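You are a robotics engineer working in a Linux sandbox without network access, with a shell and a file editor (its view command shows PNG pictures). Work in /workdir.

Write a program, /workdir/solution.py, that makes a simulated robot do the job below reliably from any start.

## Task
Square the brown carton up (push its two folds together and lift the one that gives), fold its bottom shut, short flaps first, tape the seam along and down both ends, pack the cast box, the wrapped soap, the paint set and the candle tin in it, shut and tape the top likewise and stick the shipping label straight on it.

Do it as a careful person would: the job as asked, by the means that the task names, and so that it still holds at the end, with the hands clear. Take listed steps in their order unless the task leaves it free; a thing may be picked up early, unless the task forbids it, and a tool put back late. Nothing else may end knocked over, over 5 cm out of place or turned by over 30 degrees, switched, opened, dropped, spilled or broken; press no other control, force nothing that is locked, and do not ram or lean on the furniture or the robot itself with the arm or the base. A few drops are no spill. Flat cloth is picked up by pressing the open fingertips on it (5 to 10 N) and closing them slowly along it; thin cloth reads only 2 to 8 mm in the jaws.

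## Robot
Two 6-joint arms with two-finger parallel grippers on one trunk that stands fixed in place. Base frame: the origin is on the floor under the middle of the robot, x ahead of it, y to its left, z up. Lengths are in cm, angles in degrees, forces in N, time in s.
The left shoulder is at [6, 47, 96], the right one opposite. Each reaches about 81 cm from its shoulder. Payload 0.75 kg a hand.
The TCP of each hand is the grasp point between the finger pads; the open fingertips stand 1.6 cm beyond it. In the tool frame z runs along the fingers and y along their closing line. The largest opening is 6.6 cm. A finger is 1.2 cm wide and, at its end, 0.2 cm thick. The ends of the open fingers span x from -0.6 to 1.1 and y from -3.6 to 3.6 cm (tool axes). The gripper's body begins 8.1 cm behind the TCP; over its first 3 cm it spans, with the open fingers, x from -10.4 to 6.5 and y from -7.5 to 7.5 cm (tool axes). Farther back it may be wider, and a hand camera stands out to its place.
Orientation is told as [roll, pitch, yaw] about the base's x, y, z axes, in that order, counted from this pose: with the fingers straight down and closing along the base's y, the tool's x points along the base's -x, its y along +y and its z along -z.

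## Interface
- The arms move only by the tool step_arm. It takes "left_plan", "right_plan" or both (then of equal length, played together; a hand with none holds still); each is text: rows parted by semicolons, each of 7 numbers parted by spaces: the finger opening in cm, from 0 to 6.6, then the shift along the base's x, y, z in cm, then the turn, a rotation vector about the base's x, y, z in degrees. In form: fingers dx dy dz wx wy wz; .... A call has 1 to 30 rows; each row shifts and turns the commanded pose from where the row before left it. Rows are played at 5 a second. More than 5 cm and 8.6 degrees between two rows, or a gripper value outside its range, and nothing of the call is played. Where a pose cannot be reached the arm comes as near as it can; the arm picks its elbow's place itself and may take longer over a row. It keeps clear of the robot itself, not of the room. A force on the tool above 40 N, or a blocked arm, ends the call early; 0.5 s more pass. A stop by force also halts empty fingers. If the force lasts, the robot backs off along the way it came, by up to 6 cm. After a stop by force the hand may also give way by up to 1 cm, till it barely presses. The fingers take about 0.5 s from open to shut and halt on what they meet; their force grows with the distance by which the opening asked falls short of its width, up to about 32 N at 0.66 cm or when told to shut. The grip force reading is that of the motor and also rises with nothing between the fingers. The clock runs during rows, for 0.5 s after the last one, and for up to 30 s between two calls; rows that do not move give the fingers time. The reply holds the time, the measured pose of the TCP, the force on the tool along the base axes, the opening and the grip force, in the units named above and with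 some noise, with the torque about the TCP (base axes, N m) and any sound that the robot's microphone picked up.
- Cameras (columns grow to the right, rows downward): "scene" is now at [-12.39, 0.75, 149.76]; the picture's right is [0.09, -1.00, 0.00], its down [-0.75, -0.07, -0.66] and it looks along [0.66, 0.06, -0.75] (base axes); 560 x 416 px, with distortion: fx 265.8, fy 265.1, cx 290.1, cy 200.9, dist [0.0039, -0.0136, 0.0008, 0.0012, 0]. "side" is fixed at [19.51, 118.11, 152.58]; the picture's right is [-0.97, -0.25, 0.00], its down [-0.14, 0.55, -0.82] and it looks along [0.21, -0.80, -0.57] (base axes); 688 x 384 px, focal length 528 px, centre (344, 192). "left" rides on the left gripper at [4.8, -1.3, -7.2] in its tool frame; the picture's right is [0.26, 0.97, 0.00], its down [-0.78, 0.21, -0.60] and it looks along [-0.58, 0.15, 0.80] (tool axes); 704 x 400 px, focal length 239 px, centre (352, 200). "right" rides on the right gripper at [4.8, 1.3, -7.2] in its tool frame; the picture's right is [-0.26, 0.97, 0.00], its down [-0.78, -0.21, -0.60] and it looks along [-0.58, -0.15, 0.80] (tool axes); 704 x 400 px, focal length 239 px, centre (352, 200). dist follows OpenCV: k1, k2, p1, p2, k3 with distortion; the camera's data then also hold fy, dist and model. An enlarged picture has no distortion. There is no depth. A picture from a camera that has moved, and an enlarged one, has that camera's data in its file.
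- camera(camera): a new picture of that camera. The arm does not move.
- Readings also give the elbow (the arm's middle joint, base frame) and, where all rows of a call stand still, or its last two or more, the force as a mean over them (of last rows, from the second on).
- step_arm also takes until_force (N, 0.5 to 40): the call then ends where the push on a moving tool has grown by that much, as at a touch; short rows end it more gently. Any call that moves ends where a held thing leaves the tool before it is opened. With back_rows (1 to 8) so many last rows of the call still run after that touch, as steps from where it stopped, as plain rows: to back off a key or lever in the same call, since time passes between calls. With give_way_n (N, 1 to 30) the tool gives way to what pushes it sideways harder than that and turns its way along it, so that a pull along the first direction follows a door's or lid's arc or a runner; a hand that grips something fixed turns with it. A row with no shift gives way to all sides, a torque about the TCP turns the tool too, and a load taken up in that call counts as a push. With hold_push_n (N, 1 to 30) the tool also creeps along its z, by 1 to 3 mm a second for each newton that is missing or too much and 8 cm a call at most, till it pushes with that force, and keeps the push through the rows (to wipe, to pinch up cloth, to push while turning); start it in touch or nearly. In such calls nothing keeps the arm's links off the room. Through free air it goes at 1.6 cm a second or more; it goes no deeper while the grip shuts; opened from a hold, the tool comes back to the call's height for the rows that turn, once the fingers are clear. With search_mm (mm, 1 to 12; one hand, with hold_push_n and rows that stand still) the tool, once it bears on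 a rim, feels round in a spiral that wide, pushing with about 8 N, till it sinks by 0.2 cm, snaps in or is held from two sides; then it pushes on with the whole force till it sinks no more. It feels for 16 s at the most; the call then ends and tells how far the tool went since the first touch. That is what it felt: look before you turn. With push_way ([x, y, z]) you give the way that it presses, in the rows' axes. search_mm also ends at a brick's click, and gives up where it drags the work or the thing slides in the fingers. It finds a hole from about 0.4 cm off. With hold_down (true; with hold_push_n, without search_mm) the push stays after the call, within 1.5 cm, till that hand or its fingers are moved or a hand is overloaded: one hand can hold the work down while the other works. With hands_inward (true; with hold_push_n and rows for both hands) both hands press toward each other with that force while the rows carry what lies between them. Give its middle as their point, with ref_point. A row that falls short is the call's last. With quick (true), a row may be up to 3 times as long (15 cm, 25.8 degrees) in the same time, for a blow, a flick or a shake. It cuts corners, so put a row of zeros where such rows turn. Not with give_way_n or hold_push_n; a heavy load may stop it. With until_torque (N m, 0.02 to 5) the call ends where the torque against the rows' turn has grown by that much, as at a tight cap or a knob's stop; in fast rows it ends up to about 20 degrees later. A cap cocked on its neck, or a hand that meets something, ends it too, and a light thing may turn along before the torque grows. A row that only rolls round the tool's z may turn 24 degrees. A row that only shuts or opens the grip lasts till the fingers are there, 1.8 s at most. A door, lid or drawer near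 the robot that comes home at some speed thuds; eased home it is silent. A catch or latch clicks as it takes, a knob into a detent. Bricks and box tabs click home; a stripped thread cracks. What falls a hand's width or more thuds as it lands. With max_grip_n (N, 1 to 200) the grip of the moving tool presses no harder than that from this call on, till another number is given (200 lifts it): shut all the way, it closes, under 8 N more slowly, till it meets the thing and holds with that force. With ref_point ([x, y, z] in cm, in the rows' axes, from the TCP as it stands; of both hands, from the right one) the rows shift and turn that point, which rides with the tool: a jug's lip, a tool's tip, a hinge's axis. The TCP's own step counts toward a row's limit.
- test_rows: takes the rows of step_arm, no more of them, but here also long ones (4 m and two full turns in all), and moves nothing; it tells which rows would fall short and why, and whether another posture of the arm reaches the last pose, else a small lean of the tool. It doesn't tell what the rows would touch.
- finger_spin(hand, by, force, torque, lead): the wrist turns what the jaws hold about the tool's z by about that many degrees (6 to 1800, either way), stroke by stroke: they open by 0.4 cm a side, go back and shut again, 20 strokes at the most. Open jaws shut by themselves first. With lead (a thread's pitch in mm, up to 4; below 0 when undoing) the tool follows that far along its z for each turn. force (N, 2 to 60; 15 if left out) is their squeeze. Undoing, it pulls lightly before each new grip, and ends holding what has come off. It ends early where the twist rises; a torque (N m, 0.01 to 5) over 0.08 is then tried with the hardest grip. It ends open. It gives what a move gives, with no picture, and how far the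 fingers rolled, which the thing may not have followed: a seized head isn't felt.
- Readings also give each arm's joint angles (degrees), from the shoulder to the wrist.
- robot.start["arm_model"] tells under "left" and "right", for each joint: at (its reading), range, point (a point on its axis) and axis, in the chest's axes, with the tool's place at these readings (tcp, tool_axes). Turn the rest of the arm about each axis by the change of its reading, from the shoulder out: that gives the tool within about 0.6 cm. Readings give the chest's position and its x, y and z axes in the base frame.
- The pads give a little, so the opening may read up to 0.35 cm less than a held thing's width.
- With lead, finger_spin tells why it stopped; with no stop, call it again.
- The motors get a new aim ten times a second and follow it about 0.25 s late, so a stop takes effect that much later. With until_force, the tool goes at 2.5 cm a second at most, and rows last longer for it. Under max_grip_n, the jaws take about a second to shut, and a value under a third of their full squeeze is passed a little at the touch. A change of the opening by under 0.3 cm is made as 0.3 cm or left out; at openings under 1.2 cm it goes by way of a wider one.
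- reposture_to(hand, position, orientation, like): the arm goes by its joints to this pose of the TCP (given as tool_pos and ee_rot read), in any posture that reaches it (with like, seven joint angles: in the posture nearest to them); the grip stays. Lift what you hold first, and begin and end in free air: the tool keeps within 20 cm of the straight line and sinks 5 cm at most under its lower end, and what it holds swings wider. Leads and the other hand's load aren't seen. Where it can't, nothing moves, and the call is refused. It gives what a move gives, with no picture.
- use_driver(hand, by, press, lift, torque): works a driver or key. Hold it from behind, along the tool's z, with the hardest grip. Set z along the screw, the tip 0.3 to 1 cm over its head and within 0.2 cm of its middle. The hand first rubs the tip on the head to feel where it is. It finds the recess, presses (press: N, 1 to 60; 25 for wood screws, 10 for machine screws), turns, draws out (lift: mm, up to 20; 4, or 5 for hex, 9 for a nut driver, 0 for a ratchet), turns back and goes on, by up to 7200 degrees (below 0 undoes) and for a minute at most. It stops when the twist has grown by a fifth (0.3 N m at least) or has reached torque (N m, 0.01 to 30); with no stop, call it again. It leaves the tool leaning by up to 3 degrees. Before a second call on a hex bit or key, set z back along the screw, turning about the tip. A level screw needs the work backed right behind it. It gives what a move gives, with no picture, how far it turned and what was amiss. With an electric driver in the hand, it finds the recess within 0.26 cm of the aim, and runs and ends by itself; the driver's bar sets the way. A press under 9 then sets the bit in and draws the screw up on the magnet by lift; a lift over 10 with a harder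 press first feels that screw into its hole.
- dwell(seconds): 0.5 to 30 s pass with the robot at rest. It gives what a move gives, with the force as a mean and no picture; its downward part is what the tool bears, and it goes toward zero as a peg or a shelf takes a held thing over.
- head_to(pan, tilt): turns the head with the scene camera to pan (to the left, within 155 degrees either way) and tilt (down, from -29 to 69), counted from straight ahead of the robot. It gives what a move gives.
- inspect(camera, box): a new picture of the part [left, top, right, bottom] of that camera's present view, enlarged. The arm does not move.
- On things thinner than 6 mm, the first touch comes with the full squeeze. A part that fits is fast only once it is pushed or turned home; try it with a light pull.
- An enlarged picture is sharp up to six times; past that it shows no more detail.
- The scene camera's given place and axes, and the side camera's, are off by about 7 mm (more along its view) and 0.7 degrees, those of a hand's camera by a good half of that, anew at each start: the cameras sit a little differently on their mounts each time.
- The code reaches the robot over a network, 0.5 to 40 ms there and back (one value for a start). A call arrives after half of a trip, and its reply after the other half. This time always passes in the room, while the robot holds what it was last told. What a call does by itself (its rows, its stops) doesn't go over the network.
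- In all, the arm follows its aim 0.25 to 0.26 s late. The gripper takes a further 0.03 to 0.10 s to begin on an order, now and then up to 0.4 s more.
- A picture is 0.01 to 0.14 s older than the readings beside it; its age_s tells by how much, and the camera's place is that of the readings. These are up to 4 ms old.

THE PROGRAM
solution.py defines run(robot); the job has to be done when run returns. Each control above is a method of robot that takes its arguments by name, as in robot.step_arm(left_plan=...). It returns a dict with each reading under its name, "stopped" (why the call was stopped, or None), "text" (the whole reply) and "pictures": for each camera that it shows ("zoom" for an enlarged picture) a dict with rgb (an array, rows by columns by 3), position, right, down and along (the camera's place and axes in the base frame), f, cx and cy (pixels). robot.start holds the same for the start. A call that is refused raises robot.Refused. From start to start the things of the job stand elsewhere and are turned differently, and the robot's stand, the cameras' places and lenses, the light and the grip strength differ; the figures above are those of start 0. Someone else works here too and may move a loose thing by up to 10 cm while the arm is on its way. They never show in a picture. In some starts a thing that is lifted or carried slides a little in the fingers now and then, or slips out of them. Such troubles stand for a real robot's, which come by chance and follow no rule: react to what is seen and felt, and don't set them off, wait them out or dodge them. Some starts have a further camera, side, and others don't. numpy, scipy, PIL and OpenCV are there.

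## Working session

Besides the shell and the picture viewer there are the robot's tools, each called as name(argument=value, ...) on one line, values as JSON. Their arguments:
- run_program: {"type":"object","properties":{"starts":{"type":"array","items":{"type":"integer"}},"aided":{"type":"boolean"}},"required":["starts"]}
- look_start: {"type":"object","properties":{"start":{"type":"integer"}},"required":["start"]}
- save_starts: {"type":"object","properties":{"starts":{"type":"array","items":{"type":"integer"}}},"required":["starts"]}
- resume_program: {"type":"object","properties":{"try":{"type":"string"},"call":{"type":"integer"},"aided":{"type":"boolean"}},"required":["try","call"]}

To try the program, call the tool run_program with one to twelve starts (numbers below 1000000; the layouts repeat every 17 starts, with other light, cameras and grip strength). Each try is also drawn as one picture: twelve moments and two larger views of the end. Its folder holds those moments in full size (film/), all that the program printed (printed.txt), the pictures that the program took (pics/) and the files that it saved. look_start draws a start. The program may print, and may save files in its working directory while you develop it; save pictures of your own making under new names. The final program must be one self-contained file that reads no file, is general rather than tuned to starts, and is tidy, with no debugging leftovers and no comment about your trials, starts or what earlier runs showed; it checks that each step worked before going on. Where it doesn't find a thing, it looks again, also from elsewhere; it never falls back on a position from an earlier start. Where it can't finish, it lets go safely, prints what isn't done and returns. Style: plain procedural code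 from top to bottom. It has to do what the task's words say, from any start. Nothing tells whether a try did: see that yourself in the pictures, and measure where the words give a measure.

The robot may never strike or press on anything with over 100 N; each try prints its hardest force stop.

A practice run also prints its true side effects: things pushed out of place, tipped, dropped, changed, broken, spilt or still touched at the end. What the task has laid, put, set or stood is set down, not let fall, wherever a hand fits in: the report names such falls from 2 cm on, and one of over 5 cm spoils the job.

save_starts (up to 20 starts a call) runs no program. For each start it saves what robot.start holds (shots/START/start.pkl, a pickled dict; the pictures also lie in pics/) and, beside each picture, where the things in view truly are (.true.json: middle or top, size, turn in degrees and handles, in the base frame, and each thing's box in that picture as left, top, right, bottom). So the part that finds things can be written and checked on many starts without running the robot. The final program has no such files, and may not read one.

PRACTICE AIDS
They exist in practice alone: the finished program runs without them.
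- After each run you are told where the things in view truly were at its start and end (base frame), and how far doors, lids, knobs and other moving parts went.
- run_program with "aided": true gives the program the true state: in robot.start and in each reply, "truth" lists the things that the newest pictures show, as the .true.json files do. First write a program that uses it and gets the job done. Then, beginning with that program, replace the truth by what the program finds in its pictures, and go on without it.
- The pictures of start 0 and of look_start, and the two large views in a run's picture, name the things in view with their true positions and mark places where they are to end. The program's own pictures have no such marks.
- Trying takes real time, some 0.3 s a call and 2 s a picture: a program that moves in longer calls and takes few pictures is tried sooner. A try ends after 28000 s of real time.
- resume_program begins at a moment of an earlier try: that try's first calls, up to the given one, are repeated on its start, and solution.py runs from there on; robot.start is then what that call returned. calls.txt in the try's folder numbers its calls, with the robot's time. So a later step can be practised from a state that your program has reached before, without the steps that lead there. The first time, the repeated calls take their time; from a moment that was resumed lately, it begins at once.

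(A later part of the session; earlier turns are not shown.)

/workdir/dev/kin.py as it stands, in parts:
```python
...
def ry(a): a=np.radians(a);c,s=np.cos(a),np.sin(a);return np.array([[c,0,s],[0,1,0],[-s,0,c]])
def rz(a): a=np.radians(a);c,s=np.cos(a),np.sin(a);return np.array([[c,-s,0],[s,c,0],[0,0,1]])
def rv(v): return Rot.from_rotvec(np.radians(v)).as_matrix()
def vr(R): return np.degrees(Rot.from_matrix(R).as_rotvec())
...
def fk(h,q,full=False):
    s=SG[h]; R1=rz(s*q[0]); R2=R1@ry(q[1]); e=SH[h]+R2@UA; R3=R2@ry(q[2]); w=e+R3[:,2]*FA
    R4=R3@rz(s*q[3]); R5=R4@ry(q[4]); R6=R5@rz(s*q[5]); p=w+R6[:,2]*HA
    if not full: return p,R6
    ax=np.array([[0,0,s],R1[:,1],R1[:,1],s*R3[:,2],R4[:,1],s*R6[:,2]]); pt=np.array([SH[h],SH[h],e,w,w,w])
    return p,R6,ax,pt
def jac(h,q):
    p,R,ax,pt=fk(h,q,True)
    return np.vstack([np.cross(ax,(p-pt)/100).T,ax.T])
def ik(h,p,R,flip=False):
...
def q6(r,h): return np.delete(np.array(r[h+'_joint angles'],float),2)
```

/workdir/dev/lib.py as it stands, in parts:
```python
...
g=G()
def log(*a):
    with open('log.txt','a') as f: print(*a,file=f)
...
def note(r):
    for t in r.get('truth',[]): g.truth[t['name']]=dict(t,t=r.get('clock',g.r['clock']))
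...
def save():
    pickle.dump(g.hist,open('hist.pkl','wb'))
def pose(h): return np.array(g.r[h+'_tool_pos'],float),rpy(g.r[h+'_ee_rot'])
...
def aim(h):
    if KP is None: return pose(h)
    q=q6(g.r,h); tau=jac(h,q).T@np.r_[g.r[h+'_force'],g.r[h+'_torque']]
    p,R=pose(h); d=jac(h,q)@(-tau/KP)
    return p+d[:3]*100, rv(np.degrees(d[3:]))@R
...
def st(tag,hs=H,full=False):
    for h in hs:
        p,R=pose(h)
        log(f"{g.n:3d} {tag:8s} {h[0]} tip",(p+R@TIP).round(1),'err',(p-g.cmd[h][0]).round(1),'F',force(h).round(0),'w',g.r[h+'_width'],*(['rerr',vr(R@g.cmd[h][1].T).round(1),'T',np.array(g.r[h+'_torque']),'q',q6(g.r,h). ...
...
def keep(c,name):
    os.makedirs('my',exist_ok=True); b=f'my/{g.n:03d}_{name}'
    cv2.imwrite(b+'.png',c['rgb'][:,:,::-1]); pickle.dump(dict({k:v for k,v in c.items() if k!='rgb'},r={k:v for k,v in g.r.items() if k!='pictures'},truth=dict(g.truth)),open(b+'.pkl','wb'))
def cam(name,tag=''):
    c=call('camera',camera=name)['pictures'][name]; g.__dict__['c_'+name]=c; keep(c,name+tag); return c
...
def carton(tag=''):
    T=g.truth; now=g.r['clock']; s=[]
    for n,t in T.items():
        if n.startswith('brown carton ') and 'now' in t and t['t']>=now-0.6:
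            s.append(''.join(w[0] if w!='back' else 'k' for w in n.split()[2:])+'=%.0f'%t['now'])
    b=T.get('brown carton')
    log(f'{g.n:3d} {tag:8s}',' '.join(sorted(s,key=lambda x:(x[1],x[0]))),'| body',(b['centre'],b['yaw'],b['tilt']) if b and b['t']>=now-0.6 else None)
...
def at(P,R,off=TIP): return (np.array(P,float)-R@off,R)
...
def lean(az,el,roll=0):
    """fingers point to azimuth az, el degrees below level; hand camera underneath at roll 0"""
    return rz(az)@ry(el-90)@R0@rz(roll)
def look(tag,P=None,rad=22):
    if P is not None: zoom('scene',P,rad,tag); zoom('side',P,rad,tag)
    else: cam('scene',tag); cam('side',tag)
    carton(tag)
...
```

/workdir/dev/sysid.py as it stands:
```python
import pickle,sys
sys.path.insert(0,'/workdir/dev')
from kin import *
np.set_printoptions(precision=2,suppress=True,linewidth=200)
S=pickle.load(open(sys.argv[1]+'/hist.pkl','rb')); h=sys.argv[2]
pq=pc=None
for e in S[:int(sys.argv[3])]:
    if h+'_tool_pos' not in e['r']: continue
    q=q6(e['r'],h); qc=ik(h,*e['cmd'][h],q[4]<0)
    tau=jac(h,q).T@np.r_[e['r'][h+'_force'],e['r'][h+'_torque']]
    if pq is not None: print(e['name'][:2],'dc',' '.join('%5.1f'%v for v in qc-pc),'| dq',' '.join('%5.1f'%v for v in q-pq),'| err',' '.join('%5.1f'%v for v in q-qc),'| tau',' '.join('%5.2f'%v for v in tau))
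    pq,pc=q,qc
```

run_program(starts=[11])

```text
start 11: the program ran to its end; ended at 105 s after 78 calls; force stops 0; side effects: none; picture: runs/017_start11/film.png
truly, at the start (base frame, cm): brown carton middle [36.7, 6.3, 74.2], turned -86.0 degrees; cast box middle [25.5, 25.1, 75.5], turned -113.0 degrees; brown carton inside top [32.5, 6.0, 81.8], turned -86.0 degrees; wrapped soap middle [35.7, 46.4, 75.3], turned -97.0 degrees; paint set middle [23.5, -31.2, 75.6], turned -77.0 degrees; candle tin middle [42.9, 34.3, 75.8], turned 36.0 degrees; shipping label middle [55.2, 29.6, 81.5], turned -72.0 degrees; brown carton back bottom flap middle [29.2, -9.3, 75.1], turned to 0.0 degrees (shut 90.0, open 0.0); brown carton front bottom flap middle [28.1, 5.6, 74.2], turned to 0.0 degrees (shut 90.0, open 0.0); brown carton left bottom flap middle [28.2, 9.2, 74.8], turned to 0.0 degrees (shut 90.0, open 0.0); brown carton back wall middle [37.8, -8.6, 75.1], turned to 178.0 degrees (shut 90.0, open 0.0); brown carton left wall middle [36.4, 9.8, 74.8], turned to 2.0 degrees (shut 90.0, open 0.0); brown carton right bottom flap middle [29.9, -12.8, 74.4], turned to -0.0 degrees (shut 90.0, open 0.0); brown carton right wall middle [38.1, -12.2, 74.4], turned to 2.0 degrees (shut 90.0, open 0.0); label feeder middle [57.6, 30.4, 77.7], turned -72.0 degrees; brown carton left top flap middle [44.6, 10.5, 74.8], turned to 0.0 degrees (shut 90.0, open 0.0)
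truly, at the end (base frame, cm): brown carton middle [36.7, 6.3, 74.2], turned -86.0 degrees; cast box middle [25.5, 25.1, 75.5], turned -113.0 degrees; brown carton inside top [32.5, 6.0, 81.8], turned -86.0 degrees; wrapped soap middle [35.7, 46.4, 75.3], turned -97.0 degrees; paint set middle [23.5, -31.2, 75.6], turned -77.0 degrees; candle tin middle [42.9, 34.3, 75.8], turned 36.0 degrees; shipping label middle [55.2, 29.6, 81.5], turned -72.0 degrees; brown carton left wall middle [36.4, 9.8, 74.8], turned to 2.0 degrees (shut 90.0, open 0.0); brown carton left bottom flap middle [28.2, 9.2, 74.8], turned to 0.0 degrees (shut 90.0, open 0.0); brown carton left top flap middle [44.6, 10.5, 74.8], turned to 0.0 degrees (shut 90.0, open 0.0); brown carton right bottom flap middle [29.9, -12.8, 74.4], turned to -0.0 degrees (shut 90.0, open 0.0); label feeder middle [57.6, 30.4, 77.7], turned -72.0 degrees; red tape gun middle [44.0, -37.9, 76.9], turned 16.0 degrees; brown carton back bottom flap middle [29.2, -9.3, 75.1], turned to 0.0 degrees (shut 90.0, open 0.0); brown carton right wall middle [38.1, -12.2, 74.4], turned to 2.0 degrees (shut 90.0, open 0.0); brown carton front bottom flap middle [28.1, 5.6, 74.2], turned to 0.0 degrees (shut 90.0, open 0.0)
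truly, parts that move: brown carton back bottom flap turns from 90 (shut) to 0 (open) degrees: 0 at the start, 0 to 0 on the way, 0 at the end; brown carton front bottom flap turns from 90 (shut) to 0 (open) degrees: 0 at the start, 0 to 0 on the way, 0 at the end; brown carton left bottom flap turns from 90 (shut) to 0 (open) degrees: 0 at the start, 0 to 0 on the way, 0 at the end; brown carton back wall turns from 90 (shut) to 0 (open) degrees: 178 at the start, 178 to 178 on the way, 178 at the end; brown carton left wall turns from 90 (shut) to 0 (open) degrees: 2 at the start, 2 to 2 on the way, 2 at the end; brown carton right bottom flap turns from 90 (shut) to 0 (open) degrees: -0 at the start, -0 to -0 on the way, -0 at the end; brown carton right wall turns from 90 (shut) to 0 (open) degrees: 2 at the start, 2 to 2 on the way, 2 at the end; brown carton left top flap turns from 90 (shut) to 0 (open) degrees: 0 at the start, 0 to 0 on the way, 0 at the end
```

```bash
cd /workdir; python3 dev/sysid.py $(ls -d runs/* | tail -1) right 36
```

```text
st dc   0.5   0.8  -1.6  -2.4  -0.2   4.3 | dq  -0.1   0.0  -0.7  -1.8   0.2   3.4 | err  -1.3  -0.0  -0.4  -0.7   3.0   0.5 | tau  0.15  1.00  1.68 -0.31  0.35  0.01
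st dc   1.5  -3.2   3.1   5.0  -6.7  -3.8 | dq   1.7  -2.5   2.1   3.7  -6.5  -2.3 | err  -1.1   0.6  -1.4  -2.0   3.3   2.0 | tau -0.77  0.23 -1.63  0.17 -0.77 -0.00
st dc   0.1   2.5  -3.1   0.2  -1.5  -2.5 | dq   0.0   0.7  -1.8   0.8  -1.5  -2.9 | err  -1.2  -1.2  -0.1  -1.4   3.2   1.6 | tau  0.11  0.23  1.73 -0.22  0.65  0.05
st dc  -0.8  -1.0   0.4   1.2   0.3   0.7 | dq  -0.5   0.1  -0.1   1.2   0.1   0.1 | err  -0.9  -0.1  -0.6  -1.5   3.1   1.0 | tau  0.07  0.31  0.53 -0.12  0.23 -0.04
st dc   3.3  -2.4   0.9 -10.6  -4.6   5.8 | dq   2.7  -1.6   0.2  -8.7  -4.0   4.2 | err  -1.5   0.7  -1.3   0.4   3.6  -0.6 | tau -0.77  0.39 -1.50  0.12 -0.75  0.02
st dc  -0.4   2.6  -1.7   2.8   0.9  -3.1 | dq   0.0   1.0  -0.9   1.3   0.5  -1.9 | err  -1.1  -0.9  -0.5  -1.1   3.3   0.6 | tau  0.35  0.10  1.69 -0.13  0.71  0.05
st dc  -5.8  -2.6  -2.0 -12.0   9.9  10.0 | dq  -5.8  -0.8  -1.9  -9.7   9.5   8.0 | err  -1.1   0.9  -0.4   1.2   2.8  -1.4 | tau  0.10  1.68  1.73 -0.26  0.26 -0.01
st dc   0.0  -0.3   0.6   1.2  -0.3  -0.9 | dq  -0.1  -0.2  -0.1   0.3   0.4   0.0 | err  -1.3   1.0  -1.1   0.3   3.5  -0.5 | tau -0.46  1.06  0.22 -0.06 -0.32  0.05
st dc   1.8   1.2  -0.9  -3.5  -1.2   4.4 | dq   1.8  -0.1  -0.4  -3.2  -1.2   4.1 | err  -1.3  -0.3  -0.6   0.6   3.5  -0.7 | tau  0.33  0.82  1.86 -0.21  0.83 -0.01
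st dc  -4.0  -2.9   2.4   2.6   3.5 -15.0 | dq  -3.8  -1.7   1.2   2.3   3.5 -14.7 | err  -1.1   0.9  -1.7   0.3   3.5  -0.5 | tau -0.35  0.09 -2.03  0.24 -1.12 -0.02
dw dc   0.0   0.0   0.0   0.0   0.0   0.0 | dq  -0.2   0.0   0.1   0.2   0.1  -0.2 | err  -1.3   0.9  -1.6   0.5   3.6  -0.7 | tau  0.02  0.20 -1.53  0.25 -0.86 -0.03
st dc   4.1  -1.4   2.2  -6.6  -4.5   6.9 | dq   3.8  -1.4   2.0  -5.4  -3.9   5.7 | err  -1.6   0.9  -1.8   1.7   4.2  -1.9 | tau -0.49  0.12 -2.08  0.25 -1.05  0.04
st dc   0.3  -5.2   5.6   4.1   0.1  -4.3 | dq   0.6  -5.6   5.6   2.2  -0.5  -2.4 | err  -1.3   0.5  -1.8  -0.2   3.7   0.0 | tau -0.60  0.38 -1.65  0.14 -1.11  0.02
st dc  -0.5  -1.1  -0.4  -0.6   0.6   0.8 | dq  -0.5  -1.0   0.1   0.5   0.7  -0.5 | err  -1.3   0.7  -1.3   0.8   3.8  -1.3 | tau  0.38  0.62 -0.56  0.16 -0.38 -0.03
st dc   0.3  -1.5   4.6  12.1  -4.4 -10.3 | dq   0.1  -1.7   4.2   9.9  -3.9  -8.3 | err  -1.5   0.4  -1.7  -1.3   4.3   0.7 | tau -0.03  0.40 -1.29  0.17 -0.49 -0.02
st dc   0.0   0.5   0.9   2.3  -1.4  -1.9 | dq   0.0  -0.1   0.9   1.3  -1.1  -0.8 | err  -1.5  -0.2  -1.8  -2.4   4.6   1.8 | tau -0.08 -0.18 -1.50  0.15 -0.45 -0.06
st dc   3.4  -1.7  -2.7 -23.9   3.0  26.5 | dq   3.4  -1.1  -1.8 -20.2   2.3  23.1 | err  -1.5   0.4  -0.8   1.3   3.8  -1.6 | tau -0.29  1.31  1.21 -0.19  0.06  0.01
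st dc   0.1  -0.2   1.0   1.6  -0.5  -1.9 | dq  -0.1  -0.2   0.0   1.8   0.0  -2.2 | err  -1.7   0.3  -1.8   1.5   4.3  -1.9 | tau -0.31  0.17 -1.88  0.11 -0.91 -0.03
st dc   3.1   0.6  -2.0  -9.5   2.6   8.8 | dq   3.2  -0.1  -0.9  -8.6   1.7   8.0 | err  -1.6  -0.4  -0.7   2.4   3.4  -2.7 | tau -0.04  1.22  2.11 -0.21  0.65 -0.01
st dc   9.2 -17.2  10.0 -20.7   1.4  33.8 | dq   8.0 -16.8   9.0 -16.0   0.5  28.4 | err  -2.9   0.1  -1.7   7.1   2.5  -8.1 | tau -0.16 -0.50 -1.97  0.05 -1.04  0.03
st dc   0.6   0.2   0.8  -0.2  -1.4   0.3 | dq   1.0  -0.2   0.9  -1.0  -1.1   1.4 | err  -2.4  -0.4  -1.6   6.2   2.9  -7.0 | tau -0.25 -0.21 -1.63 -0.01 -0.76  0.03
dw dc   0.0   0.0   0.0   0.0   0.0   0.0 | dq   0.1   0.0   0.2  -0.3  -0.1   0.3 | err  -2.3  -0.4  -1.4   5.9   2.8  -6.7 | tau -0.08 -0.19 -1.65  0.03 -0.73  0.00
st dc   0.9   1.5  -5.1  -1.4   5.0  -2.0 | dq   1.0   0.7  -4.7  -2.0   4.9  -1.2 | err  -2.2  -1.2  -0.9   5.3   2.7  -5.9 | tau  0.34  0.63  2.12  0.06  0.90 -0.02
st dc  -8.3  12.9 -18.7   0.3   9.9 -11.1 | dq  -7.7  13.4 -18.7  -1.0   9.6  -9.6 | err  -1.6  -0.6  -0.9   4.0   2.4  -4.5 | tau -0.05  0.64  1.99 -0.04  0.87  0.01
st dc   1.9 -10.1  16.9   5.3  -6.2  11.2 | dq   1.2  -9.4  16.0   5.3  -5.4  10.5 | err  -2.3   0.0  -1.8   4.0   3.2  -5.1 | tau -0.33 -0.15 -1.86 -0.10 -0.97 -0.04
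st dc   0.2   1.2   0.3   4.3  -0.9  -4.8 | dq   0.4  -0.1   0.5   3.8  -1.0  -3.8 | err  -2.1  -1.3  -1.6   3.5   3.2  -4.1 | tau  0.04 -0.95 -1.29  0.08 -0.29  0.00
st dc  -1.0  -0.6   0.3   2.0   1.4  -2.9 | dq  -1.2   0.1   0.4   2.7   0.9  -3.5 | err  -2.2  -0.6  -1.5   4.2   2.7  -4.8 | tau  0.07 -0.33 -1.48  0.13 -0.82 -0.02
st dc   0.5   0.0   0.2  -1.0  -0.1   0.8 | dq   0.5   0.0   0.0  -1.2   0.3   0.9 | err  -2.2  -0.6  -1.7   4.0   3.1  -4.7 | tau -0.15 -0.18 -0.35 -0.05 -0.27 -0.02
st dc   0.6  -0.1   0.0  -0.8  -0.0   0.9 | dq   0.5   0.0   0.0  -0.7   0.0   0.9 | err  -2.3  -0.5  -1.7   4.1   3.1  -4.7 | tau -0.26 -0.34 -1.58  0.04 -0.83  0.02
st dc  -0.7   2.2  -0.5   3.3  -0.2  -4.5 | dq  -0.2   1.4   0.2   2.1  -0.2  -3.2 | err  -1.8  -1.3  -1.1   2.9   3.1  -3.4 | tau  0.17  0.36  1.42 -0.11  0.70 -0.05
st dc -13.0  24.0  -1.5  45.7  -0.1 -31.7 | dq -12.5  23.6  -0.3  41.9  -0.6 -28.1 | err  -1.3  -1.7   0.2  -0.9   2.7   0.2 | tau  0.48  0.26  1.90 -0.39  0.65  0.00
st dc  -0.7   1.5  -0.7   0.9   1.4  -1.4 | dq  -0.7   1.6  -0.5   1.3   1.4  -1.4 | err  -1.3  -1.6   0.3  -0.5   2.7   0.2 | tau  0.48  0.30  1.95 -0.38  0.68  0.02
dw dc   0.0   0.0   0.0   0.0   0.0   0.0 | dq  -0.1   0.0  -0.2  -0.2   0.2   0.2 | err  -1.4  -1.6   0.1  -0.7   2.9   0.4 | tau  0.44  0.40  1.64 -0.31  0.51  0.04
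st dc  -2.9  -0.7   2.1   6.2   0.1  -7.8 | dq  -2.6   0.0   1.1   5.2   0.0  -6.8 | err  -1.1  -0.8  -0.9  -1.7   2.8   1.4 | tau -0.10 -0.20 -0.83  0.17 -0.28 -0.03
st dc   2.0   0.2  -1.2   2.5  -5.5  -0.3 | dq   1.7   0.0  -0.1   2.5  -5.2  -0.4 | err  -1.4  -1.1   0.2  -1.7   3.0   1.3 | tau -0.22  0.87  1.55 -0.35  0.17  0.04
```

```bash
cd /workdir; cat runs/017_start11/log.txt; cat > dev/sysid2.py <<'E'
import pickle,sys
sys.path.insert(0,'/workdir/dev')
from kin import *
from scipy.optimize import least_squares
np.set_printoptions(precision=2,suppress=True,linewidth=200)
S=pickle.load(open(sys.argv[1]+'/hist.pkl','rb'))
for h in ('left','right'):
    E=[e for e in S if h+'_tool_pos' in e['r']]
    print(h,'first',E[0]['r']['text'].split('\n')[-3:],E[0]['cmd'][h][0],E[0]['r'][h+'_tool_pos'])
    paths=[]
    for e in E:
        P=[e['cmd'][h]]
        if e['name']=='step_arm':
            for row in e['kw'][h+'_plan'].split(';')[:0:-1]:
                v=np.array(row.split(),float); P.append((P[-1][0]-v[1:4],rv(-v[4:])@P[-1][1]))
        paths.append(P[::-1])
    Q=np.array([q6(e['r'],h) for e in E]); T=np.array([jac(h,q).T@np.r_[e['r'][h+'_force'],e['r'][h+'_torque']] for q,e in zip(Q,E)])
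    def sim(x):
        q=Q[0].copy(); out=[]; cs=[]
        for P in paths:
            for p,R in P:
                c=ik(h,p+x[:3],rv(x[3:6])@R); q=np.clip(q,c-x[6:12],c+x[6:12])
            out.append(q); cs.append(c)
        return np.array(out),np.array(cs)
    f=lambda x:((sim(x)[0]-Q)[2:]*[1,1,1,.3,.5,.3]).ravel()
    x=least_squares(f,np.r_[np.zeros(6),np.ones(6)*.6],diff_step=1e-3,x_scale=1,max_nfev=12).x
    o,c=sim(x); print('x',x); print(' resid',(o-Q)[2:].std(0),(o-Q)[2:].mean(0),'raw',(c-Q)[2:].std(0))
    d=np.array([fk(h,a)[0]-fk(h,b)[0] for a,b in zip(o,Q)]); d0=np.array([fk(h,a)[0]-fk(h,b)[0] for a,b in zip(c,Q)]); print(' cart',d[2:].std(0),d0[2:].std(0))
    for j in range(6): print(' j',j,'corr tau/err',np.corrcoef(T[:,j],(Q-c)[:,j])[0,1].round(2),'slope',np.polyfit((Q-c)[:,j],T[:,j],1).round(2),'tau range',np.percentile(T[:,j],[5,95]))
E
python3 dev/sysid2.py runs/017_start11
```

```text
left first ['chest position: [0.0, -0.01, 96.0]', 'chest axes: [[1.0, 0.0, 0.0], [0.0, 1.0, 0.0], [0.0, 0.0, 1.0]]', 'head pan, tilt: [7.2, 55.4]'] [ 36.  22. 100.] [36.09, 22.32, 100.42]
x [-0.08  0.04 -0.1  -0.13  0.54 -0.17  0.22  0.82  0.46  0.28  0.29  0.23]
 resid [0.2  0.19 0.24 0.5  0.29 0.52] [ 0.01 -0.07 -0.03  0.1  -0.02 -0.1 ] raw [0.29 0.76 0.51 0.57 0.39 0.57]
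 cart [0.11 0.08 0.13] [0.22 0.16 0.34]
 j 0 corr tau/err 0.39 slope [0.56 0.04] tau range [-0.61  0.66]
 j 1 corr tau/err 0.07 slope [0.04 0.16] tau range [-0.75  1.03]
 j 2 corr tau/err 0.89 slope [ 2.9  -0.04] tau range [-1.94  2.17]
 j 3 corr tau/err 0.02 slope [ 0.01 -0.01] tau range [-0.27  0.22]
 j 4 corr tau/err -0.22 slope [-0.47  0.02] tau range [-1.06  1.17]
 j 5 corr tau/err -0.08 slope [-0.  0.] tau range [-0.05  0.05]
right first ['chest position: [0.0, -0.01, 96.0]', 'chest axes: [[1.0, 0.0, 0.0], [0.0, 1.0, 0.0], [0.0, 0.0, 1.0]]', 'head pan, tilt: [7.2, 55.4]'] [ 38. -22. 100.] [38.05, -21.97, 100.06]
x [-0.17 -0.25  0.61  0.55  1.08  0.84  0.14  0.82  0.55  0.19  0.23  0.15]
 resid [0.15 0.29 0.25 0.59 0.36 0.55] [-0.   -0.05 -0.03  0.08 -0.04  0.17] raw [0.2  0.76 0.58 0.62 0.44 0.58]
 cart [0.09 0.07 0.2 ] [0.21 0.15 0.46]
 j 0 corr tau/err 0.08 slope [ 0.14 -0.06] tau range [-0.71  0.44]
 j 1 corr tau/err 0.4 slope [0.33 0.3 ] tau range [-0.95  1.34]
 j 2 corr tau/err 0.89 slope [2.32 0.04] tau range [-1.89  2.06]
 j 3 corr tau/err -0.29 slope [-0.11 -0.07] tau range [-0.46  0.25]
 j 4 corr tau/err -0.29 slope [-0.41 -0.07] tau range [-1.02  0.84]
 j 5 corr tau/err -0.29 slope [-0.01 -0.  ] tau range [-0.04  0.05]cat: runs/017_start11/log.txt: No such file or directory
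```

```bash
cd /workdir; cat >> dev/lib.py <<'E'

# ---- motion layer v2: backlash compensation, re-anchoring in free air
PLAY=np.array([0.2,0.82,0.5,0,0,0])
def init(robot,state=None):
    g.robot=robot; g.r=robot.start; g.n=0; g.hist=[]; g.truth={}
    g.cmd={h:pose(h) for h in H}; g.aim=dict(g.cmd); g.lag={h:np.zeros(6) for h in H}; g.w={h:6.6 if g.r[h+'_width']>6.4 else 0. for h in H}; g.keep={}
    if state:
        run,n=state; S=pickle.load(open(f'/workdir/runs/{run}/hist.pkl','rb'))
        g.hist=[e for e in S if e['n']<=n]; e=g.hist[-1]; g.cmd=dict(e['cmd']); g.w=dict(e['w']); g.n=n
        g.aim=dict(e.get('aim',e['cmd'])); g.lag=dict(e.get('lag',g.lag)); g.keep=dict(e.get('keep',{}))
        for e in g.hist: note(e['r'])
        for k,v in g.keep.items(): setattr(g,k,v)
    note(g.r)
def stamp(): g.hist[-1].update(cmd=dict(g.cmd),aim=dict(g.aim),lag=dict(g.lag),w=dict(g.w),keep={k:getattr(g,k) for k in ('Rrel','prel','K') if hasattr(g,k)})
_call=call
def call(name,**kw):
    if g.hist: stamp()
    r=_call(name,**kw); stamp(); return r
def anchor(h):
    g.cmd[h]=pose(h); q=ik(h,*g.cmd[h]); g.aim[h]=g.cmd[h] if q is None else fk(h,q+g.lag[h])
def play(paths,widths=None,**kw):
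    n=max(len(v) for v in paths.values())
    for h in paths: paths[h]=list(paths[h])+[paths[h][-1]]*(n-len(paths[h]))
    for h,w in (widths or {}).items(): g.w[h]=w
    k=int(np.ceil(n/30)); m=int(np.ceil(n/k))
    for i in range(0,n,m):
        plans={}; new={}
        for h,path in paths.items():
            rows=[];p,R=g.aim[h]; q0=ik(h,*g.cmd[h]); lag=g.lag[h]
            for P in path[i:i+m]:
                q=ik(h,*P)
                if q is None: log('   ?? no ik',h,P[0]); p2,R2=P
                else:
                    if q0 is not None: lag=np.clip(lag+np.clip(8*(q-q0),-PLAY,PLAY),-PLAY,PLAY)
                    p2,R2=fk(h,q+lag)
                q0=q
                d=np.round(p2-p,3); w=np.round(vr(R2@R.T),3); p=p+d; R=rv(w)@R
                rows.append(' '.join('%.3f'%v for v in (g.w[h],*d,*w)))
            plans[h+'_plan']='; '.join(rows); new[h]=(P,(p,R),lag)
        r=call('step_arm',**plans,**kw)
        for h in new: g.cmd[h],g.aim[h],g.lag[h]=new[h]
        extra=[l[:170] for l in r['text'].split('\n') if not l.startswith(('left_','right_','clock','chest','head','left joints','right joints','stops so far','stopped in'))]
        if r['stopped'] or extra: log('   !',g.n,(r['stopped'] or '')[:80],extra or '')
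        if r['stopped']:
            for h in paths: g.lag[h]=np.zeros(6); anchor(h)
            stamp(); return r
        stamp()
    return r
_go=go
def go(left=None,right=None,cm=3.,deg=6.,free=True,**kw):
    for h,v in (('left',left),('right',right)):
        if v is not None and (free is True or free==h): anchor(h)
    return _go(left,right,cm=cm,deg=deg,**kw)
def push(**kw): return go(free=False,**kw)
def by(h,d,**kw): return go(**{h:(g.cmd[h][0]+np.array(d,float),g.cmd[h][1])},free=False,**kw)
def cpose():
    """carton frame from truth: origin mid of tube, columns: long axis (to left wall), front->back, bottom->top"""
    T=g.truth; t=T['brown carton inside']; b=T['brown carton']
    return b['centre'],b['yaw'],b['tilt'],t['top']
E
cat > solution.py <<'E'
import sys; sys.path.insert(0,'/workdir/dev')
from lib import *
def run(robot):
    init(robot,('013_start11',42))
    try: main()
    finally: save()
def hands(C,Rc,d,el,z=1.5,x=0):
    return dict(left=at(C+Rc@[x,d,z],Rc@lean(-90,el)),right=at(C+Rc@[x,-d,z],Rc@lean(90,el)))
def main():
    C=np.array([37.6,9.5,81.85]); Rc=rz(1)
    go(**hands(C+[0,0,4],Rc,16,35),widths=dict(left=3.5,right=3.5))
    go(**hands(C,Rc,13,35),cm=1); st('a',full=True); cam('scene'); carton()
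    go(**hands(C,Rc,11.8,35),cm=0.5); st('b')
    for d in (11.3,10.9,10.5):
        push(**hands(C,Rc,d,35),cm=0.3); st('d%.1f'%d); carton()
    push(**hands(C+[0,0,8],Rc,d,35),cm=1); st('lift'); look('l',C+[0,0,8])
    C2=np.array([42,0,92.])
    push(**hands(C2,rz(0),d,0),cm=1,deg=3); st('mv'); cam('scene'); carton()
    for t in (45,90):
        push(**hands(C2,ry(t),d,0),cm=1,deg=4); st('t%d'%t,full=True); look('t',C2)
    C3=np.array([42,0,86.2]); push(**hands(C3,ry(90),d,0),cm=0.7); st('dn'); cam('scene'); carton()
    push(**hands(C3,ry(90),15,0),cm=0.7); st('off'); look('e',C3)
E
```

```text
(no output)
```

resume_program(try="013_start11", call=42, aided=true)

```text
start 11: the program ran to its end; ended at 85 s after 24 calls; force stops 0; side effects: order carton left top is still touched; picture: runs/018_start11/film.png
truly, at the start (base frame, cm): brown carton middle [36.7, 6.3, 74.2], turned -86.0 degrees; cast box middle [25.5, 25.1, 75.5], turned -113.0 degrees; brown carton inside top [32.5, 6.0, 81.8], turned -86.0 degrees; wrapped soap middle [35.7, 46.4, 75.3], turned -97.0 degrees; paint set middle [23.5, -31.2, 75.6], turned -77.0 degrees; candle tin middle [42.9, 34.3, 75.8], turned 36.0 degrees; shipping label middle [55.2, 29.6, 81.5], turned -72.0 degrees; brown carton back bottom flap middle [29.2, -9.3, 75.1], turned to 0.0 degrees (shut 90.0, open 0.0); brown carton front bottom flap middle [28.1, 5.6, 74.2], turned to 0.0 degrees (shut 90.0, open 0.0); brown carton left bottom flap middle [28.2, 9.2, 74.8], turned to 0.0 degrees (shut 90.0, open 0.0); brown carton back wall middle [37.8, -8.6, 75.1], turned to 178.0 degrees (shut 90.0, open 0.0); brown carton left wall middle [36.4, 9.8, 74.8], turned to 2.0 degrees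 (shut 90.0, open 0.0); brown carton right bottom flap middle [29.9, -12.8, 74.4], turned to -0.0 degrees (shut 90.0, open 0.0); brown carton right wall middle [38.1, -12.2, 74.4], turned to 2.0 degrees (shut 90.0, open 0.0); label feeder middle [57.6, 30.4, 77.7], turned -72.0 degrees; brown carton left top flap middle [44.6, 10.5, 74.8], turned to 0.0 degrees (shut 90.0, open 0.0)
truly, at the end (base frame, cm): brown carton middle [36.1, 13.4, 74.2], turned -78.0 degrees; cast box middle [25.5, 27.5, 75.5], turned -107.0 degrees; brown carton inside top [31.9, 12.6, 81.8], turned -78.0 degrees; wrapped soap middle [35.7, 46.4, 75.3], turned -97.0 degrees; paint set middle [23.5, -31.2, 75.6], turned -77.0 degrees; candle tin middle [42.9, 34.3, 75.8], turned 36.0 degrees; shipping label middle [55.2, 29.6, 81.5], turned -72.0 degrees; brown carton left top flap middle [43.0, 20.4, 79.3], turned to 1.6 degrees (shut 90.0, open 0.0); brown carton front top flap middle [44.5, 15.3, 74.2], turned to 0.1 degrees (shut 90.0, open 0.0); brown carton left wall middle [34.9, 18.8, 79.4], turned to 40.8 degrees (shut 90.0, open 0.0); brown carton back top flap middle [46.9, 4.2, 84.3], turned to 1.5 degrees (shut 90.0, open 0.0); brown carton right wall middle [39.6, -3.0, 79.1], turned to 40.8 degrees (shut 90.0, open 0.0); brown carton back wall middle [38.5, 2.4, 84.4], turned to 139.2 degrees (shut 90.0, open 0.0); brown carton right top flap middle [47.7, -1.2, 79.1], turned to 0.0 degrees (shut 90.0, open 0.0); brown carton right bottom flap middle [31.6, -4.7, 79.1], turned to -0.0 degrees (shut 90.0, open 0.0); brown carton left bottom flap middle [26.9, 17.0, 79.3], turned to 1.4 degrees (shut 90.0, open 0.0)
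truly, parts that move: brown carton back bottom flap turns from 90 (shut) to 0 (open) degrees: 0 at the start, -0.4 to 0 on the way, -0.3 at the end; brown carton front bottom flap turns from 90 (shut) to 0 (open) degrees: 0 at the start, 0 to 0.1 on the way, 0.1 at the end; brown carton left bottom flap turns from 90 (shut) to 0 (open) degrees: 0 at the start, 0 to 1.4 on the way, 1.4 at the end; brown carton back wall turns from 90 (shut) to 0 (open) degrees: 178 at the start, 45 to 178 on the way, 139.2 at the end; brown carton left wall turns from 90 (shut) to 0 (open) degrees: 2 at the start, 2 to 135 on the way, 40.8 at the end; brown carton right bottom flap turns from 90 (shut) to 0 (open) degrees: -0 at the start, -0 to -0 on the way, -0 at the end; brown carton right wall turns from 90 (shut) to 0 (open) degrees: 2 at the start, 2 to 135 on the way, 40.8 at the end; brown carton left top flap turns from 90 (shut) to 0 (open) degrees: 0 at the start, 0 to 1.9 on the way, 1.6 at the end
```

```bash
cd /workdir; ./show 4 420 Z
```

```text
runs/018_start11
 44 a        l tip [37.4 22.4 83.3] err [ 0.  -0.1 -0.1] F [-5.  2.  3.] w 3.5 rerr [-0.2 -0.1 -0. ] T [-0.08  0.04 -0.13] q [  13.   22.  128.   81.   54. -143.]
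 44 a        r tip [37.9 -3.4 83.4] err [0.1 0.1 0. ] F [-4. -4.  3.] w 3.5 rerr [-0.1 -0.2 -0. ] T [0.08 0.07 0.09] q [  39.   32.  105.   89.   40. -125.]
 45          kbf=-0 lbf=1 rbf=0 ftf=0 ktf=0 ltf=-0 rtf=0 kw=90 lw=90 rw=90 | body ([37.6, 9.4, 74.2], -89.0, 0)
 46 b        l tip [37.4 21.2 83.3] err [-0. -0. -0.] F [-4.  3.  2.] w 3.5
 46 b        r tip [37.8 -2.3 83.3] err [ 0.  0. -0.] F [-4. -4.  3.] w 3.5
 47 d11.3    l tip [37.4 20.8 83.3] err [ 0.  0. -0.] F [-4.  1.  3.] w 3.5
 47 d11.3    r tip [37.8 -1.8 83.3] err [-0.  -0.  -0.1] F [-4. -5.  3.] w 3.5
 47          kbf=-0 lbf=1 rbf=0 ftf=0 ktf=0 ltf=-0 rtf=0 kw=90 lw=90 rw=90 | body ([37.6, 9.4, 74.2], -89.0, 0)
 48 d10.9    l tip [37.6 20.7 83.1] err [ 0.2  0.3 -0.2] F [-4.  6.  1.] w 3.5
 48 d10.9    r tip [38.  -1.7 83. ] err [ 0.2 -0.3 -0.3] F [-5. -9.  2.] w 3.5
 48          kbf=-0 lbf=1 rbf=0 ftf=0 ktf=0 ltf=-0 rtf=0 kw=90 lw=90 rw=90 | body ([37.6, 9.5, 74.2], -89.0, 0)
 49 d10.5    l tip [37.8 20.7 83. ] err [ 0.3  0.7 -0.3] F [-4. 12.  3.] w 3.5
 49 d10.5    r tip [38.2 -1.7 82.8] err [ 0.4 -0.7 -0.6] F [ -5. -14.   2.] w 3.5
 49          kbf=-0 lbf=1 rbf=0 ftf=0 ktf=0 ltf=-0 rtf=0 kw=92 lw=88 rw=88 | body ([37.6, 9.8, 74.2], -90.0, 0)
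 50 lift     l tip [37.7 20.  91.1] err [ 0.3 -0.  -0.2] F [-0.  1. -4.] w 3.5
 50 lift     r tip [38.  -0.9 90.5] err [ 0.2  0.1 -0.8] F [-1. -1. -4.] w 3.5
 53 l        kbf=-0 lbf=1 rbf=-0 ftf=0 ktf=0 ltf=-0 rtf=0 kw=98 lw=82 rw=82 | body ([38.1, 12.2, 74.2], -86.0, 0)
 54 mv       l tip [42.2 10.4 92.9] err [ 0.2 -0.1 -0.5] F [-4.  1.  2.] w 3.5
 54 mv       r tip [ 42.3 -10.3  93.4] err [ 0.3  0.2 -0.1] F [2. 1. 2.] w 3.5
 55          kbf=-0 lbf=1 rbf=-0 ftf=0 ktf=0 ltf=-0 rtf=0 kw=107 lw=73 rw=73 | body ([38.1, 12.2, 74.2], -86.0, 0)
 56 t45      l tip [43.5 10.4 93. ] err [ 0.4 -0.1 -0. ] F [-4.  1.  6.] w 3.46 rerr [ 0.8 -0.9  1. ] T [ 0.27 -0.07  0.08] q [  22.   35.  108.  108.   76. -100.]
 56 t45      r tip [ 43.4 -10.3  93.1] err [0.3 0.2 0. ] F [-4. -3.  3.] w 3.5 rerr [-0.4  0.2 -1.5] T [-0.04 -0.06  0.04] q [  22.   34.  108.  109.   76. -100.]
 58 t        kbf=-0 lbf=1 rbf=-0 ftf=0 ktf=3 ltf=0 rtf=0 kw=109 lw=71 rw=71 | body ([37.6, 12.4, 74.2], -84.0, 0)
 59 t90      l tip [43.8 10.5 91.7] err [ 0.3 -0.  -0.3] F [-6.  2.  3.] w 3.5 rerr [ 1.7 -0.2  0.5] T [ 0.01 -0.01  0.01] q [ 22.  37. 106. 107.  76. -55.]
 59 t90      r tip [ 43.9 -10.3  92.1] err [0.3 0.2 0.2] F [-6. -1.  3.] w 3.5 rerr [-1.6  0.3 -1.2] T [ 0.01  0.02 -0.02] q [ 22.  36. 107. 108.  75. -55.]
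 61 t        kbf=-0 lbf=1 rbf=-0 ftf=0 ktf=2 ltf=2 rtf=0 kw=120 lw=60 rw=60 | body ([36.1, 13.0, 74.2], -79.0, 0)
 62 dn       l tip [43.7 10.5 85.8] err [ 0.2  0.  -0.3] F [-4.  1.  4.] w 3.5
 62 dn       r tip [ 43.6 -10.4  86.1] err [ 0.1  0.1 -0. ] F [-5. -2.  4.] w 3.5
 63          kbf=-0 lbf=1 rbf=-0 ftf=0 ktf=2 ltf=2 rtf=0 kw=144 lw=36 rw=36 | body ([36.1, 13.2, 74.2], -78.0, 0)
 64 off      l tip [43.5 14.9 85.5] err [ 0.  -0.1 -0.7] F [ 5. -2. -5.] w 3.5
 64 off      r tip [ 43.6 -14.8  85.8] err [ 0.1  0.2 -0.4] F [ 5.  2. -5.] w 3.5
 66 e        lbf=1 rbf=-0 ftf=0 ktf=2 ltf=2 rtf=0 kw=139 lw=41 rw=41 | body ([36.1, 13.4, 74.2], -78.0, 0)
66 85.0 s inspect
10:15
```

View /workdir/v/a.png

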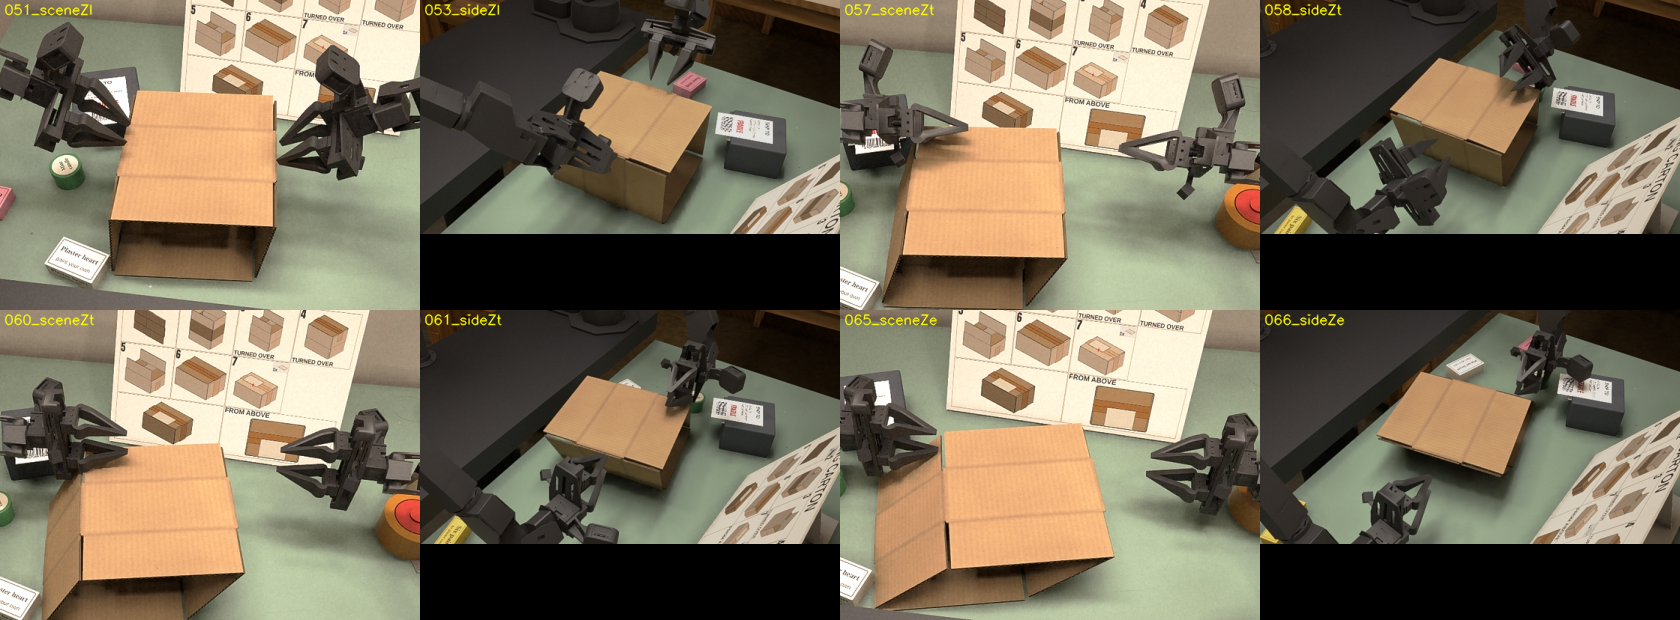

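```bash
cd /workdir; cat > solution.py <<'E'
import sys; sys.path.insert(0,'/workdir/dev')
from lib import *
def run(robot):
    init(robot,('013_start11',42))
    try: main()
    finally: save()
def hands(P,a,el,d=11.15):
    R=lean(a,el); return dict(left=at(P+rz(a)@[0,d,0],R),right=at(P+rz(a)@[0,-d,0],R))
def main():
    C=np.array([37.6,9.3,81.85]); a=1
    P=C+rz(a)@[-9.0,0,0.8]; back=-lean(a,42)[:,2]
    go(left=([30,32,102],None),right=([30,-12,102],None),widths=dict(left=3.5,right=3.5))
    go(**hands(P+back*6+[0,0,10],a,42)); go(**hands(P+back*6,a,42)); st('a',full=True)
    go(**hands(P,a,42),cm=1); st('b'); look('in',C)
    play({h:[g.cmd[h]]*2 for h in H},dict(left=0,right=0),max_grip_n=6); st('grip'); log(g.r['left_gripper_force'],g.r['right_gripper_force']); cam('scene'); carton()
    E=C+rz(a)@[12.2,0,-7.85]
    for T in (30,60,90):
        W=[hands(E+rz(a)@(ry(t)@rz(-a)@(P-E))+[-t/90*18,-t/90*8,t/90*2],a,42+48*t/90) for t in range(T-25,T+1,5)]
        push(**{h:[w[h] for w in W] for h in H},cm=1,deg=3); st('t%d'%T); look('t',C+[4,-4,5])
    P=np.array([42,-5,74+24.4-3.0])
    push(**hands(P+[0,0,2],0,90),cm=1); st('mv',full=True); cam('scene'); carton()
    push(**hands(P,0,90),cm=0.5); st('dn'); cam('scene'); carton()
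    play({h:[g.cmd[h]]*2 for h in H},dict(left=3,right=3),max_grip_n=200)
    go(**hands(P+[0,0,6],0,90),cm=1); look('e',P-[0,0,9])
E
```

```text
(no output)
```

resume_program(try="013_start11", call=42, aided=true)

```text
start 11: the program ran to its end; ended at 90 s after 26 calls; force stops 0; side effects: none; picture: runs/019_start11/film.png
truly, at the start (base frame, cm): brown carton middle [36.7, 6.3, 74.2], turned -86.0 degrees; cast box middle [25.5, 25.1, 75.5], turned -113.0 degrees; brown carton inside top [32.5, 6.0, 81.8], turned -86.0 degrees; wrapped soap middle [35.7, 46.4, 75.3], turned -97.0 degrees; paint set middle [23.5, -31.2, 75.6], turned -77.0 degrees; candle tin middle [42.9, 34.3, 75.8], turned 36.0 degrees; shipping label middle [55.2, 29.6, 81.5], turned -72.0 degrees; brown carton back bottom flap middle [29.2, -9.3, 75.1], turned to 0.0 degrees (shut 90.0, open 0.0); brown carton front bottom flap middle [28.1, 5.6, 74.2], turned to 0.0 degrees (shut 90.0, open 0.0); brown carton left bottom flap middle [28.2, 9.2, 74.8], turned to 0.0 degrees (shut 90.0, open 0.0); brown carton back wall middle [37.8, -8.6, 75.1], turned to 178.0 degrees (shut 90.0, open 0.0); brown carton left wall middle [36.4, 9.8, 74.8], turned to 2.0 degrees (shut 90.0, open 0.0); brown carton right bottom flap middle [29.9, -12.8, 74.4], turned to -0.0 degrees (shut 90.0, open 0.0); brown carton right wall middle [38.1, -12.2, 74.4], turned to 2.0 degrees (shut 90.0, open 0.0); label feeder middle [57.6, 30.4, 77.7], turned -72.0 degrees; brown carton left top flap middle [44.6, 10.5, 74.8], turned to 0.0 degrees (shut 90.0, open 0.0)
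truly, at the end (base frame, cm): brown carton middle [41.7, -4.7, 82.4], turned -89.0 degrees; cast box middle [25.5, 27.2, 75.5], turned -107.0 degrees; brown carton inside top [43.9, -4.6, 90.9], turned -89.0 degrees; wrapped soap middle [35.7, 46.4, 75.3], turned -97.0 degrees; paint set middle [23.5, -31.2, 75.6], turned -77.0 degrees; candle tin middle [42.9, 34.3, 75.8], turned 36.0 degrees; shipping label middle [55.2, 29.6, 81.5], turned -72.0 degrees; brown carton left bottom flap middle [40.8, 6.0, 93.7], turned to 1.4 degrees (shut 90.0, open 0.0); brown carton right bottom flap middle [41.2, -16.2, 93.6], turned to 0.9 degrees (shut 90.0, open 0.0); brown carton back bottom flap middle [46.0, -5.4, 99.5], turned to -0.1 degrees (shut 90.0, open 0.0); brown carton left wall middle [46.8, 6.2, 88.0], turned to 87.1 degrees (shut 90.0, open 0.0); brown carton right wall middle [47.2, -16.1, 88.0], turned to 87.1 degrees (shut 90.0, open 0.0); brown carton back wall middle [52.3, -5.2, 93.6], turned to 92.9 degrees (shut 90.0, open 0.0); brown carton front bottom flap middle [35.4, -4.8, 88.3], turned to 0.1 degrees (shut 90.0, open 0.0); brown carton left top flap middle [52.8, 6.3, 82.4], turned to 0.0 degrees (shut 90.0, open 0.0); brown carton right top flap middle [53.2, -16.0, 82.3], turned to 0.0 degrees (shut 90.0, open 0.0)
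truly, parts that move: brown carton back bottom flap turns from 90 (shut) to 0 (open) degrees: 0 at the start, -0.5 to 0 on the way, -0.1 at the end; brown carton front bottom flap turns from 90 (shut) to 0 (open) degrees: 0 at the start, 0 to 0.1 on the way, 0.1 at the end; brown carton left bottom flap turns from 90 (shut) to 0 (open) degrees: 0 at the start, -1.6 to 3.3 on the way, 1.4 at the end; brown carton back wall turns from 90 (shut) to 0 (open) degrees: 178 at the start, 89.7 to 178 on the way, 92.9 at the end; brown carton left wall turns from 90 (shut) to 0 (open) degrees: 2 at the start, 2 to 90.3 on the way, 87.1 at the end; brown carton right bottom flap turns from 90 (shut) to 0 (open) degrees: -0 at the start, -2.1 to 4.3 on the way, 0.9 at the end; brown carton right wall turns from 90 (shut) to 0 (open) degrees: 2 at the start, 2 to 90.3 on the way, 87.1 at the end; brown carton left top flap turns from 90 (shut) to 0 (open) degrees: 0 at the start, 0 to 0 on the way, 0 at the end
```

```bash
cd /workdir; ./show 5 340 Z
```

```text
runs/019_start11
 45 a        l tip [24.  20.6 86.8] err [0.  0.3 0.1] F [-1. -1.  2.] w 3.5 rerr [0.6 0.3 1.1] T [ 0.09 -0.05  0.12] q [ 86.   6. 137. -62.  57. 132.]
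 45 a        r tip [24.5 -2.5 86.7] err [ 0.1 -0.4  0.1] F [1. 3. 3.] w 3.5 rerr [-0.5  0.1 -1. ] T [-0.15 -0.01 -0.07] q [ 87.  30.  95. -55.  65. 116.]
 46 b        l tip [28.3 20.2 82.6] err [-0.1 -0.1 -0. ] F [-2.  3.  3.] w 3.5
 46 b        r tip [28.7 -1.9 82.6] err [-0.1  0.1 -0.1] F [-2. -6.  2.] w 3.5
 49 in       fbf=0 kbf=-0 lbf=1 rbf=0 ktf=0 ltf=-0 rtf=0 kw=90 lw=90 rw=90 | body ([37.7, 9.4, 74.2], -89.0, 0)
 50 grip     l tip [28.4 19.8 82.6] err [-0.  -0.4 -0. ] F [-0.  1.  2.] w 0.35
 50 grip     r tip [28.7 -1.6 82.6] err [-0.1  0.4 -0. ] F [-1.  0.  2.] w 0.35
7.4 7.6
 51          fbf=0 kbf=-0 lbf=-2 rbf=-2 ftf=0 ktf=0 ltf=-0 rtf=0 kw=91 lw=89 rw=89 | body ([37.5, 9.7, 74.2], -89.0, 0)
 52 t30      l tip [29.6 17.6 92.4] err [ 0.  -0.2 -0.4] F [ 1.  1. -4.] w 0.32
 52 t30      r tip [29.9 -4.3 92. ] err [-0.   0.3 -0.7] F [ 0. -1. -5.] w 0.32
 54 t        fbf=0 kbf=-0 lbf=1 rbf=2 ktf=0 ltf=-0 rtf=0 kw=90 lw=90 rw=90 | body ([35.9, 7.1, 81.6], -88.0, 17)
 55 t60      l tip [34.6 15.2 97.5] err [ 0.1 -0.1 -0.5] F [-4.  6. -3.] w 0.35
 55 t60      r tip [35.  -6.8 97.8] err [ 0.1  0.2 -0.3] F [ -5. -10.  -4.] w 0.32
 57 t        fbf=0 kbf=-0 lbf=3 rbf=4 ktf=0 ltf=-0 rtf=0 kw=92 lw=88 rw=88 | body ([37.8, 4.5, 85.7], -88.0, 34)
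 58 t90      l tip [40.4 12.7 96.4] err [ 0.1 -0.1 -0.8] F [-7.  8. -3.] w 0.38
 58 t90      r tip [40.9 -9.3 96.9] err [ 0.2  0.2 -0.3] F [ -7. -11.  -5.] w 0.35
 60 t        fbf=0 kbf=-0 lbf=3 rbf=4 ktf=0 ltf=-0 rtf=0 kw=93 lw=87 rw=87 | body ([40.2, 1.9, 84.4], -88.0, 50)
 61 mv       l tip [42.3  6.  96.4] err [ 0.3 -0.1 -1. ] F [-8. 12. -4.] w 0.38 rerr [0.1 0.6 1. ] T [-0.01 -0.11 -0.01] q [ 48.  45.  35.   0. 100.  49.]
 61 mv       r tip [ 42.  -16.   96.5] err [ 0.1  0.1 -0.9] F [9. 5. 2.] w 0.32 rerr [-0.5  1.6 -1.7] T [-0.18  0.16  0.01] q [40. 26. 69.  1. 87. 42.]
 62          fbf=0 kbf=-0 lbf=2 rbf=4 ktf=0 ltf=-0 rtf=0 kw=92 lw=88 rw=88 | body ([41.6, -4.7, 84.3], -90.0, 51)
 63 dn       l tip [41.8  5.9 94.7] err [-0.1 -0.2 -0.8] F [ 7. -8.  7.] w 0.38
 63 dn       r tip [ 42.  -16.1  94.9] err [ 0.   0.  -0.5] F [ 1. -0.  2.] w 0.35
 64          fbf=0 kbf=-0 lbf=2 rbf=4 ltf=0 rtf=0 kw=93 lw=87 rw=87 | body ([41.9, -4.8, 82.7], -89.0, 48)
   ?? no ik left [ 42.25   6.15 103.  ]
   ! 66  ['left hand out of reach, approached as far as the arm can: row 7 (row 7: the arm is stretched; short by 1.2 cm and 0.0 degrees)']
 68 e        fbf=0 kbf=-0 lbf=1 rbf=1 ltf=0 rtf=0 kw=93 lw=87 rw=87 | body ([41.7, -4.7, 82.4], -89.0, 43)
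68 90.0 s inspect
10:19
```

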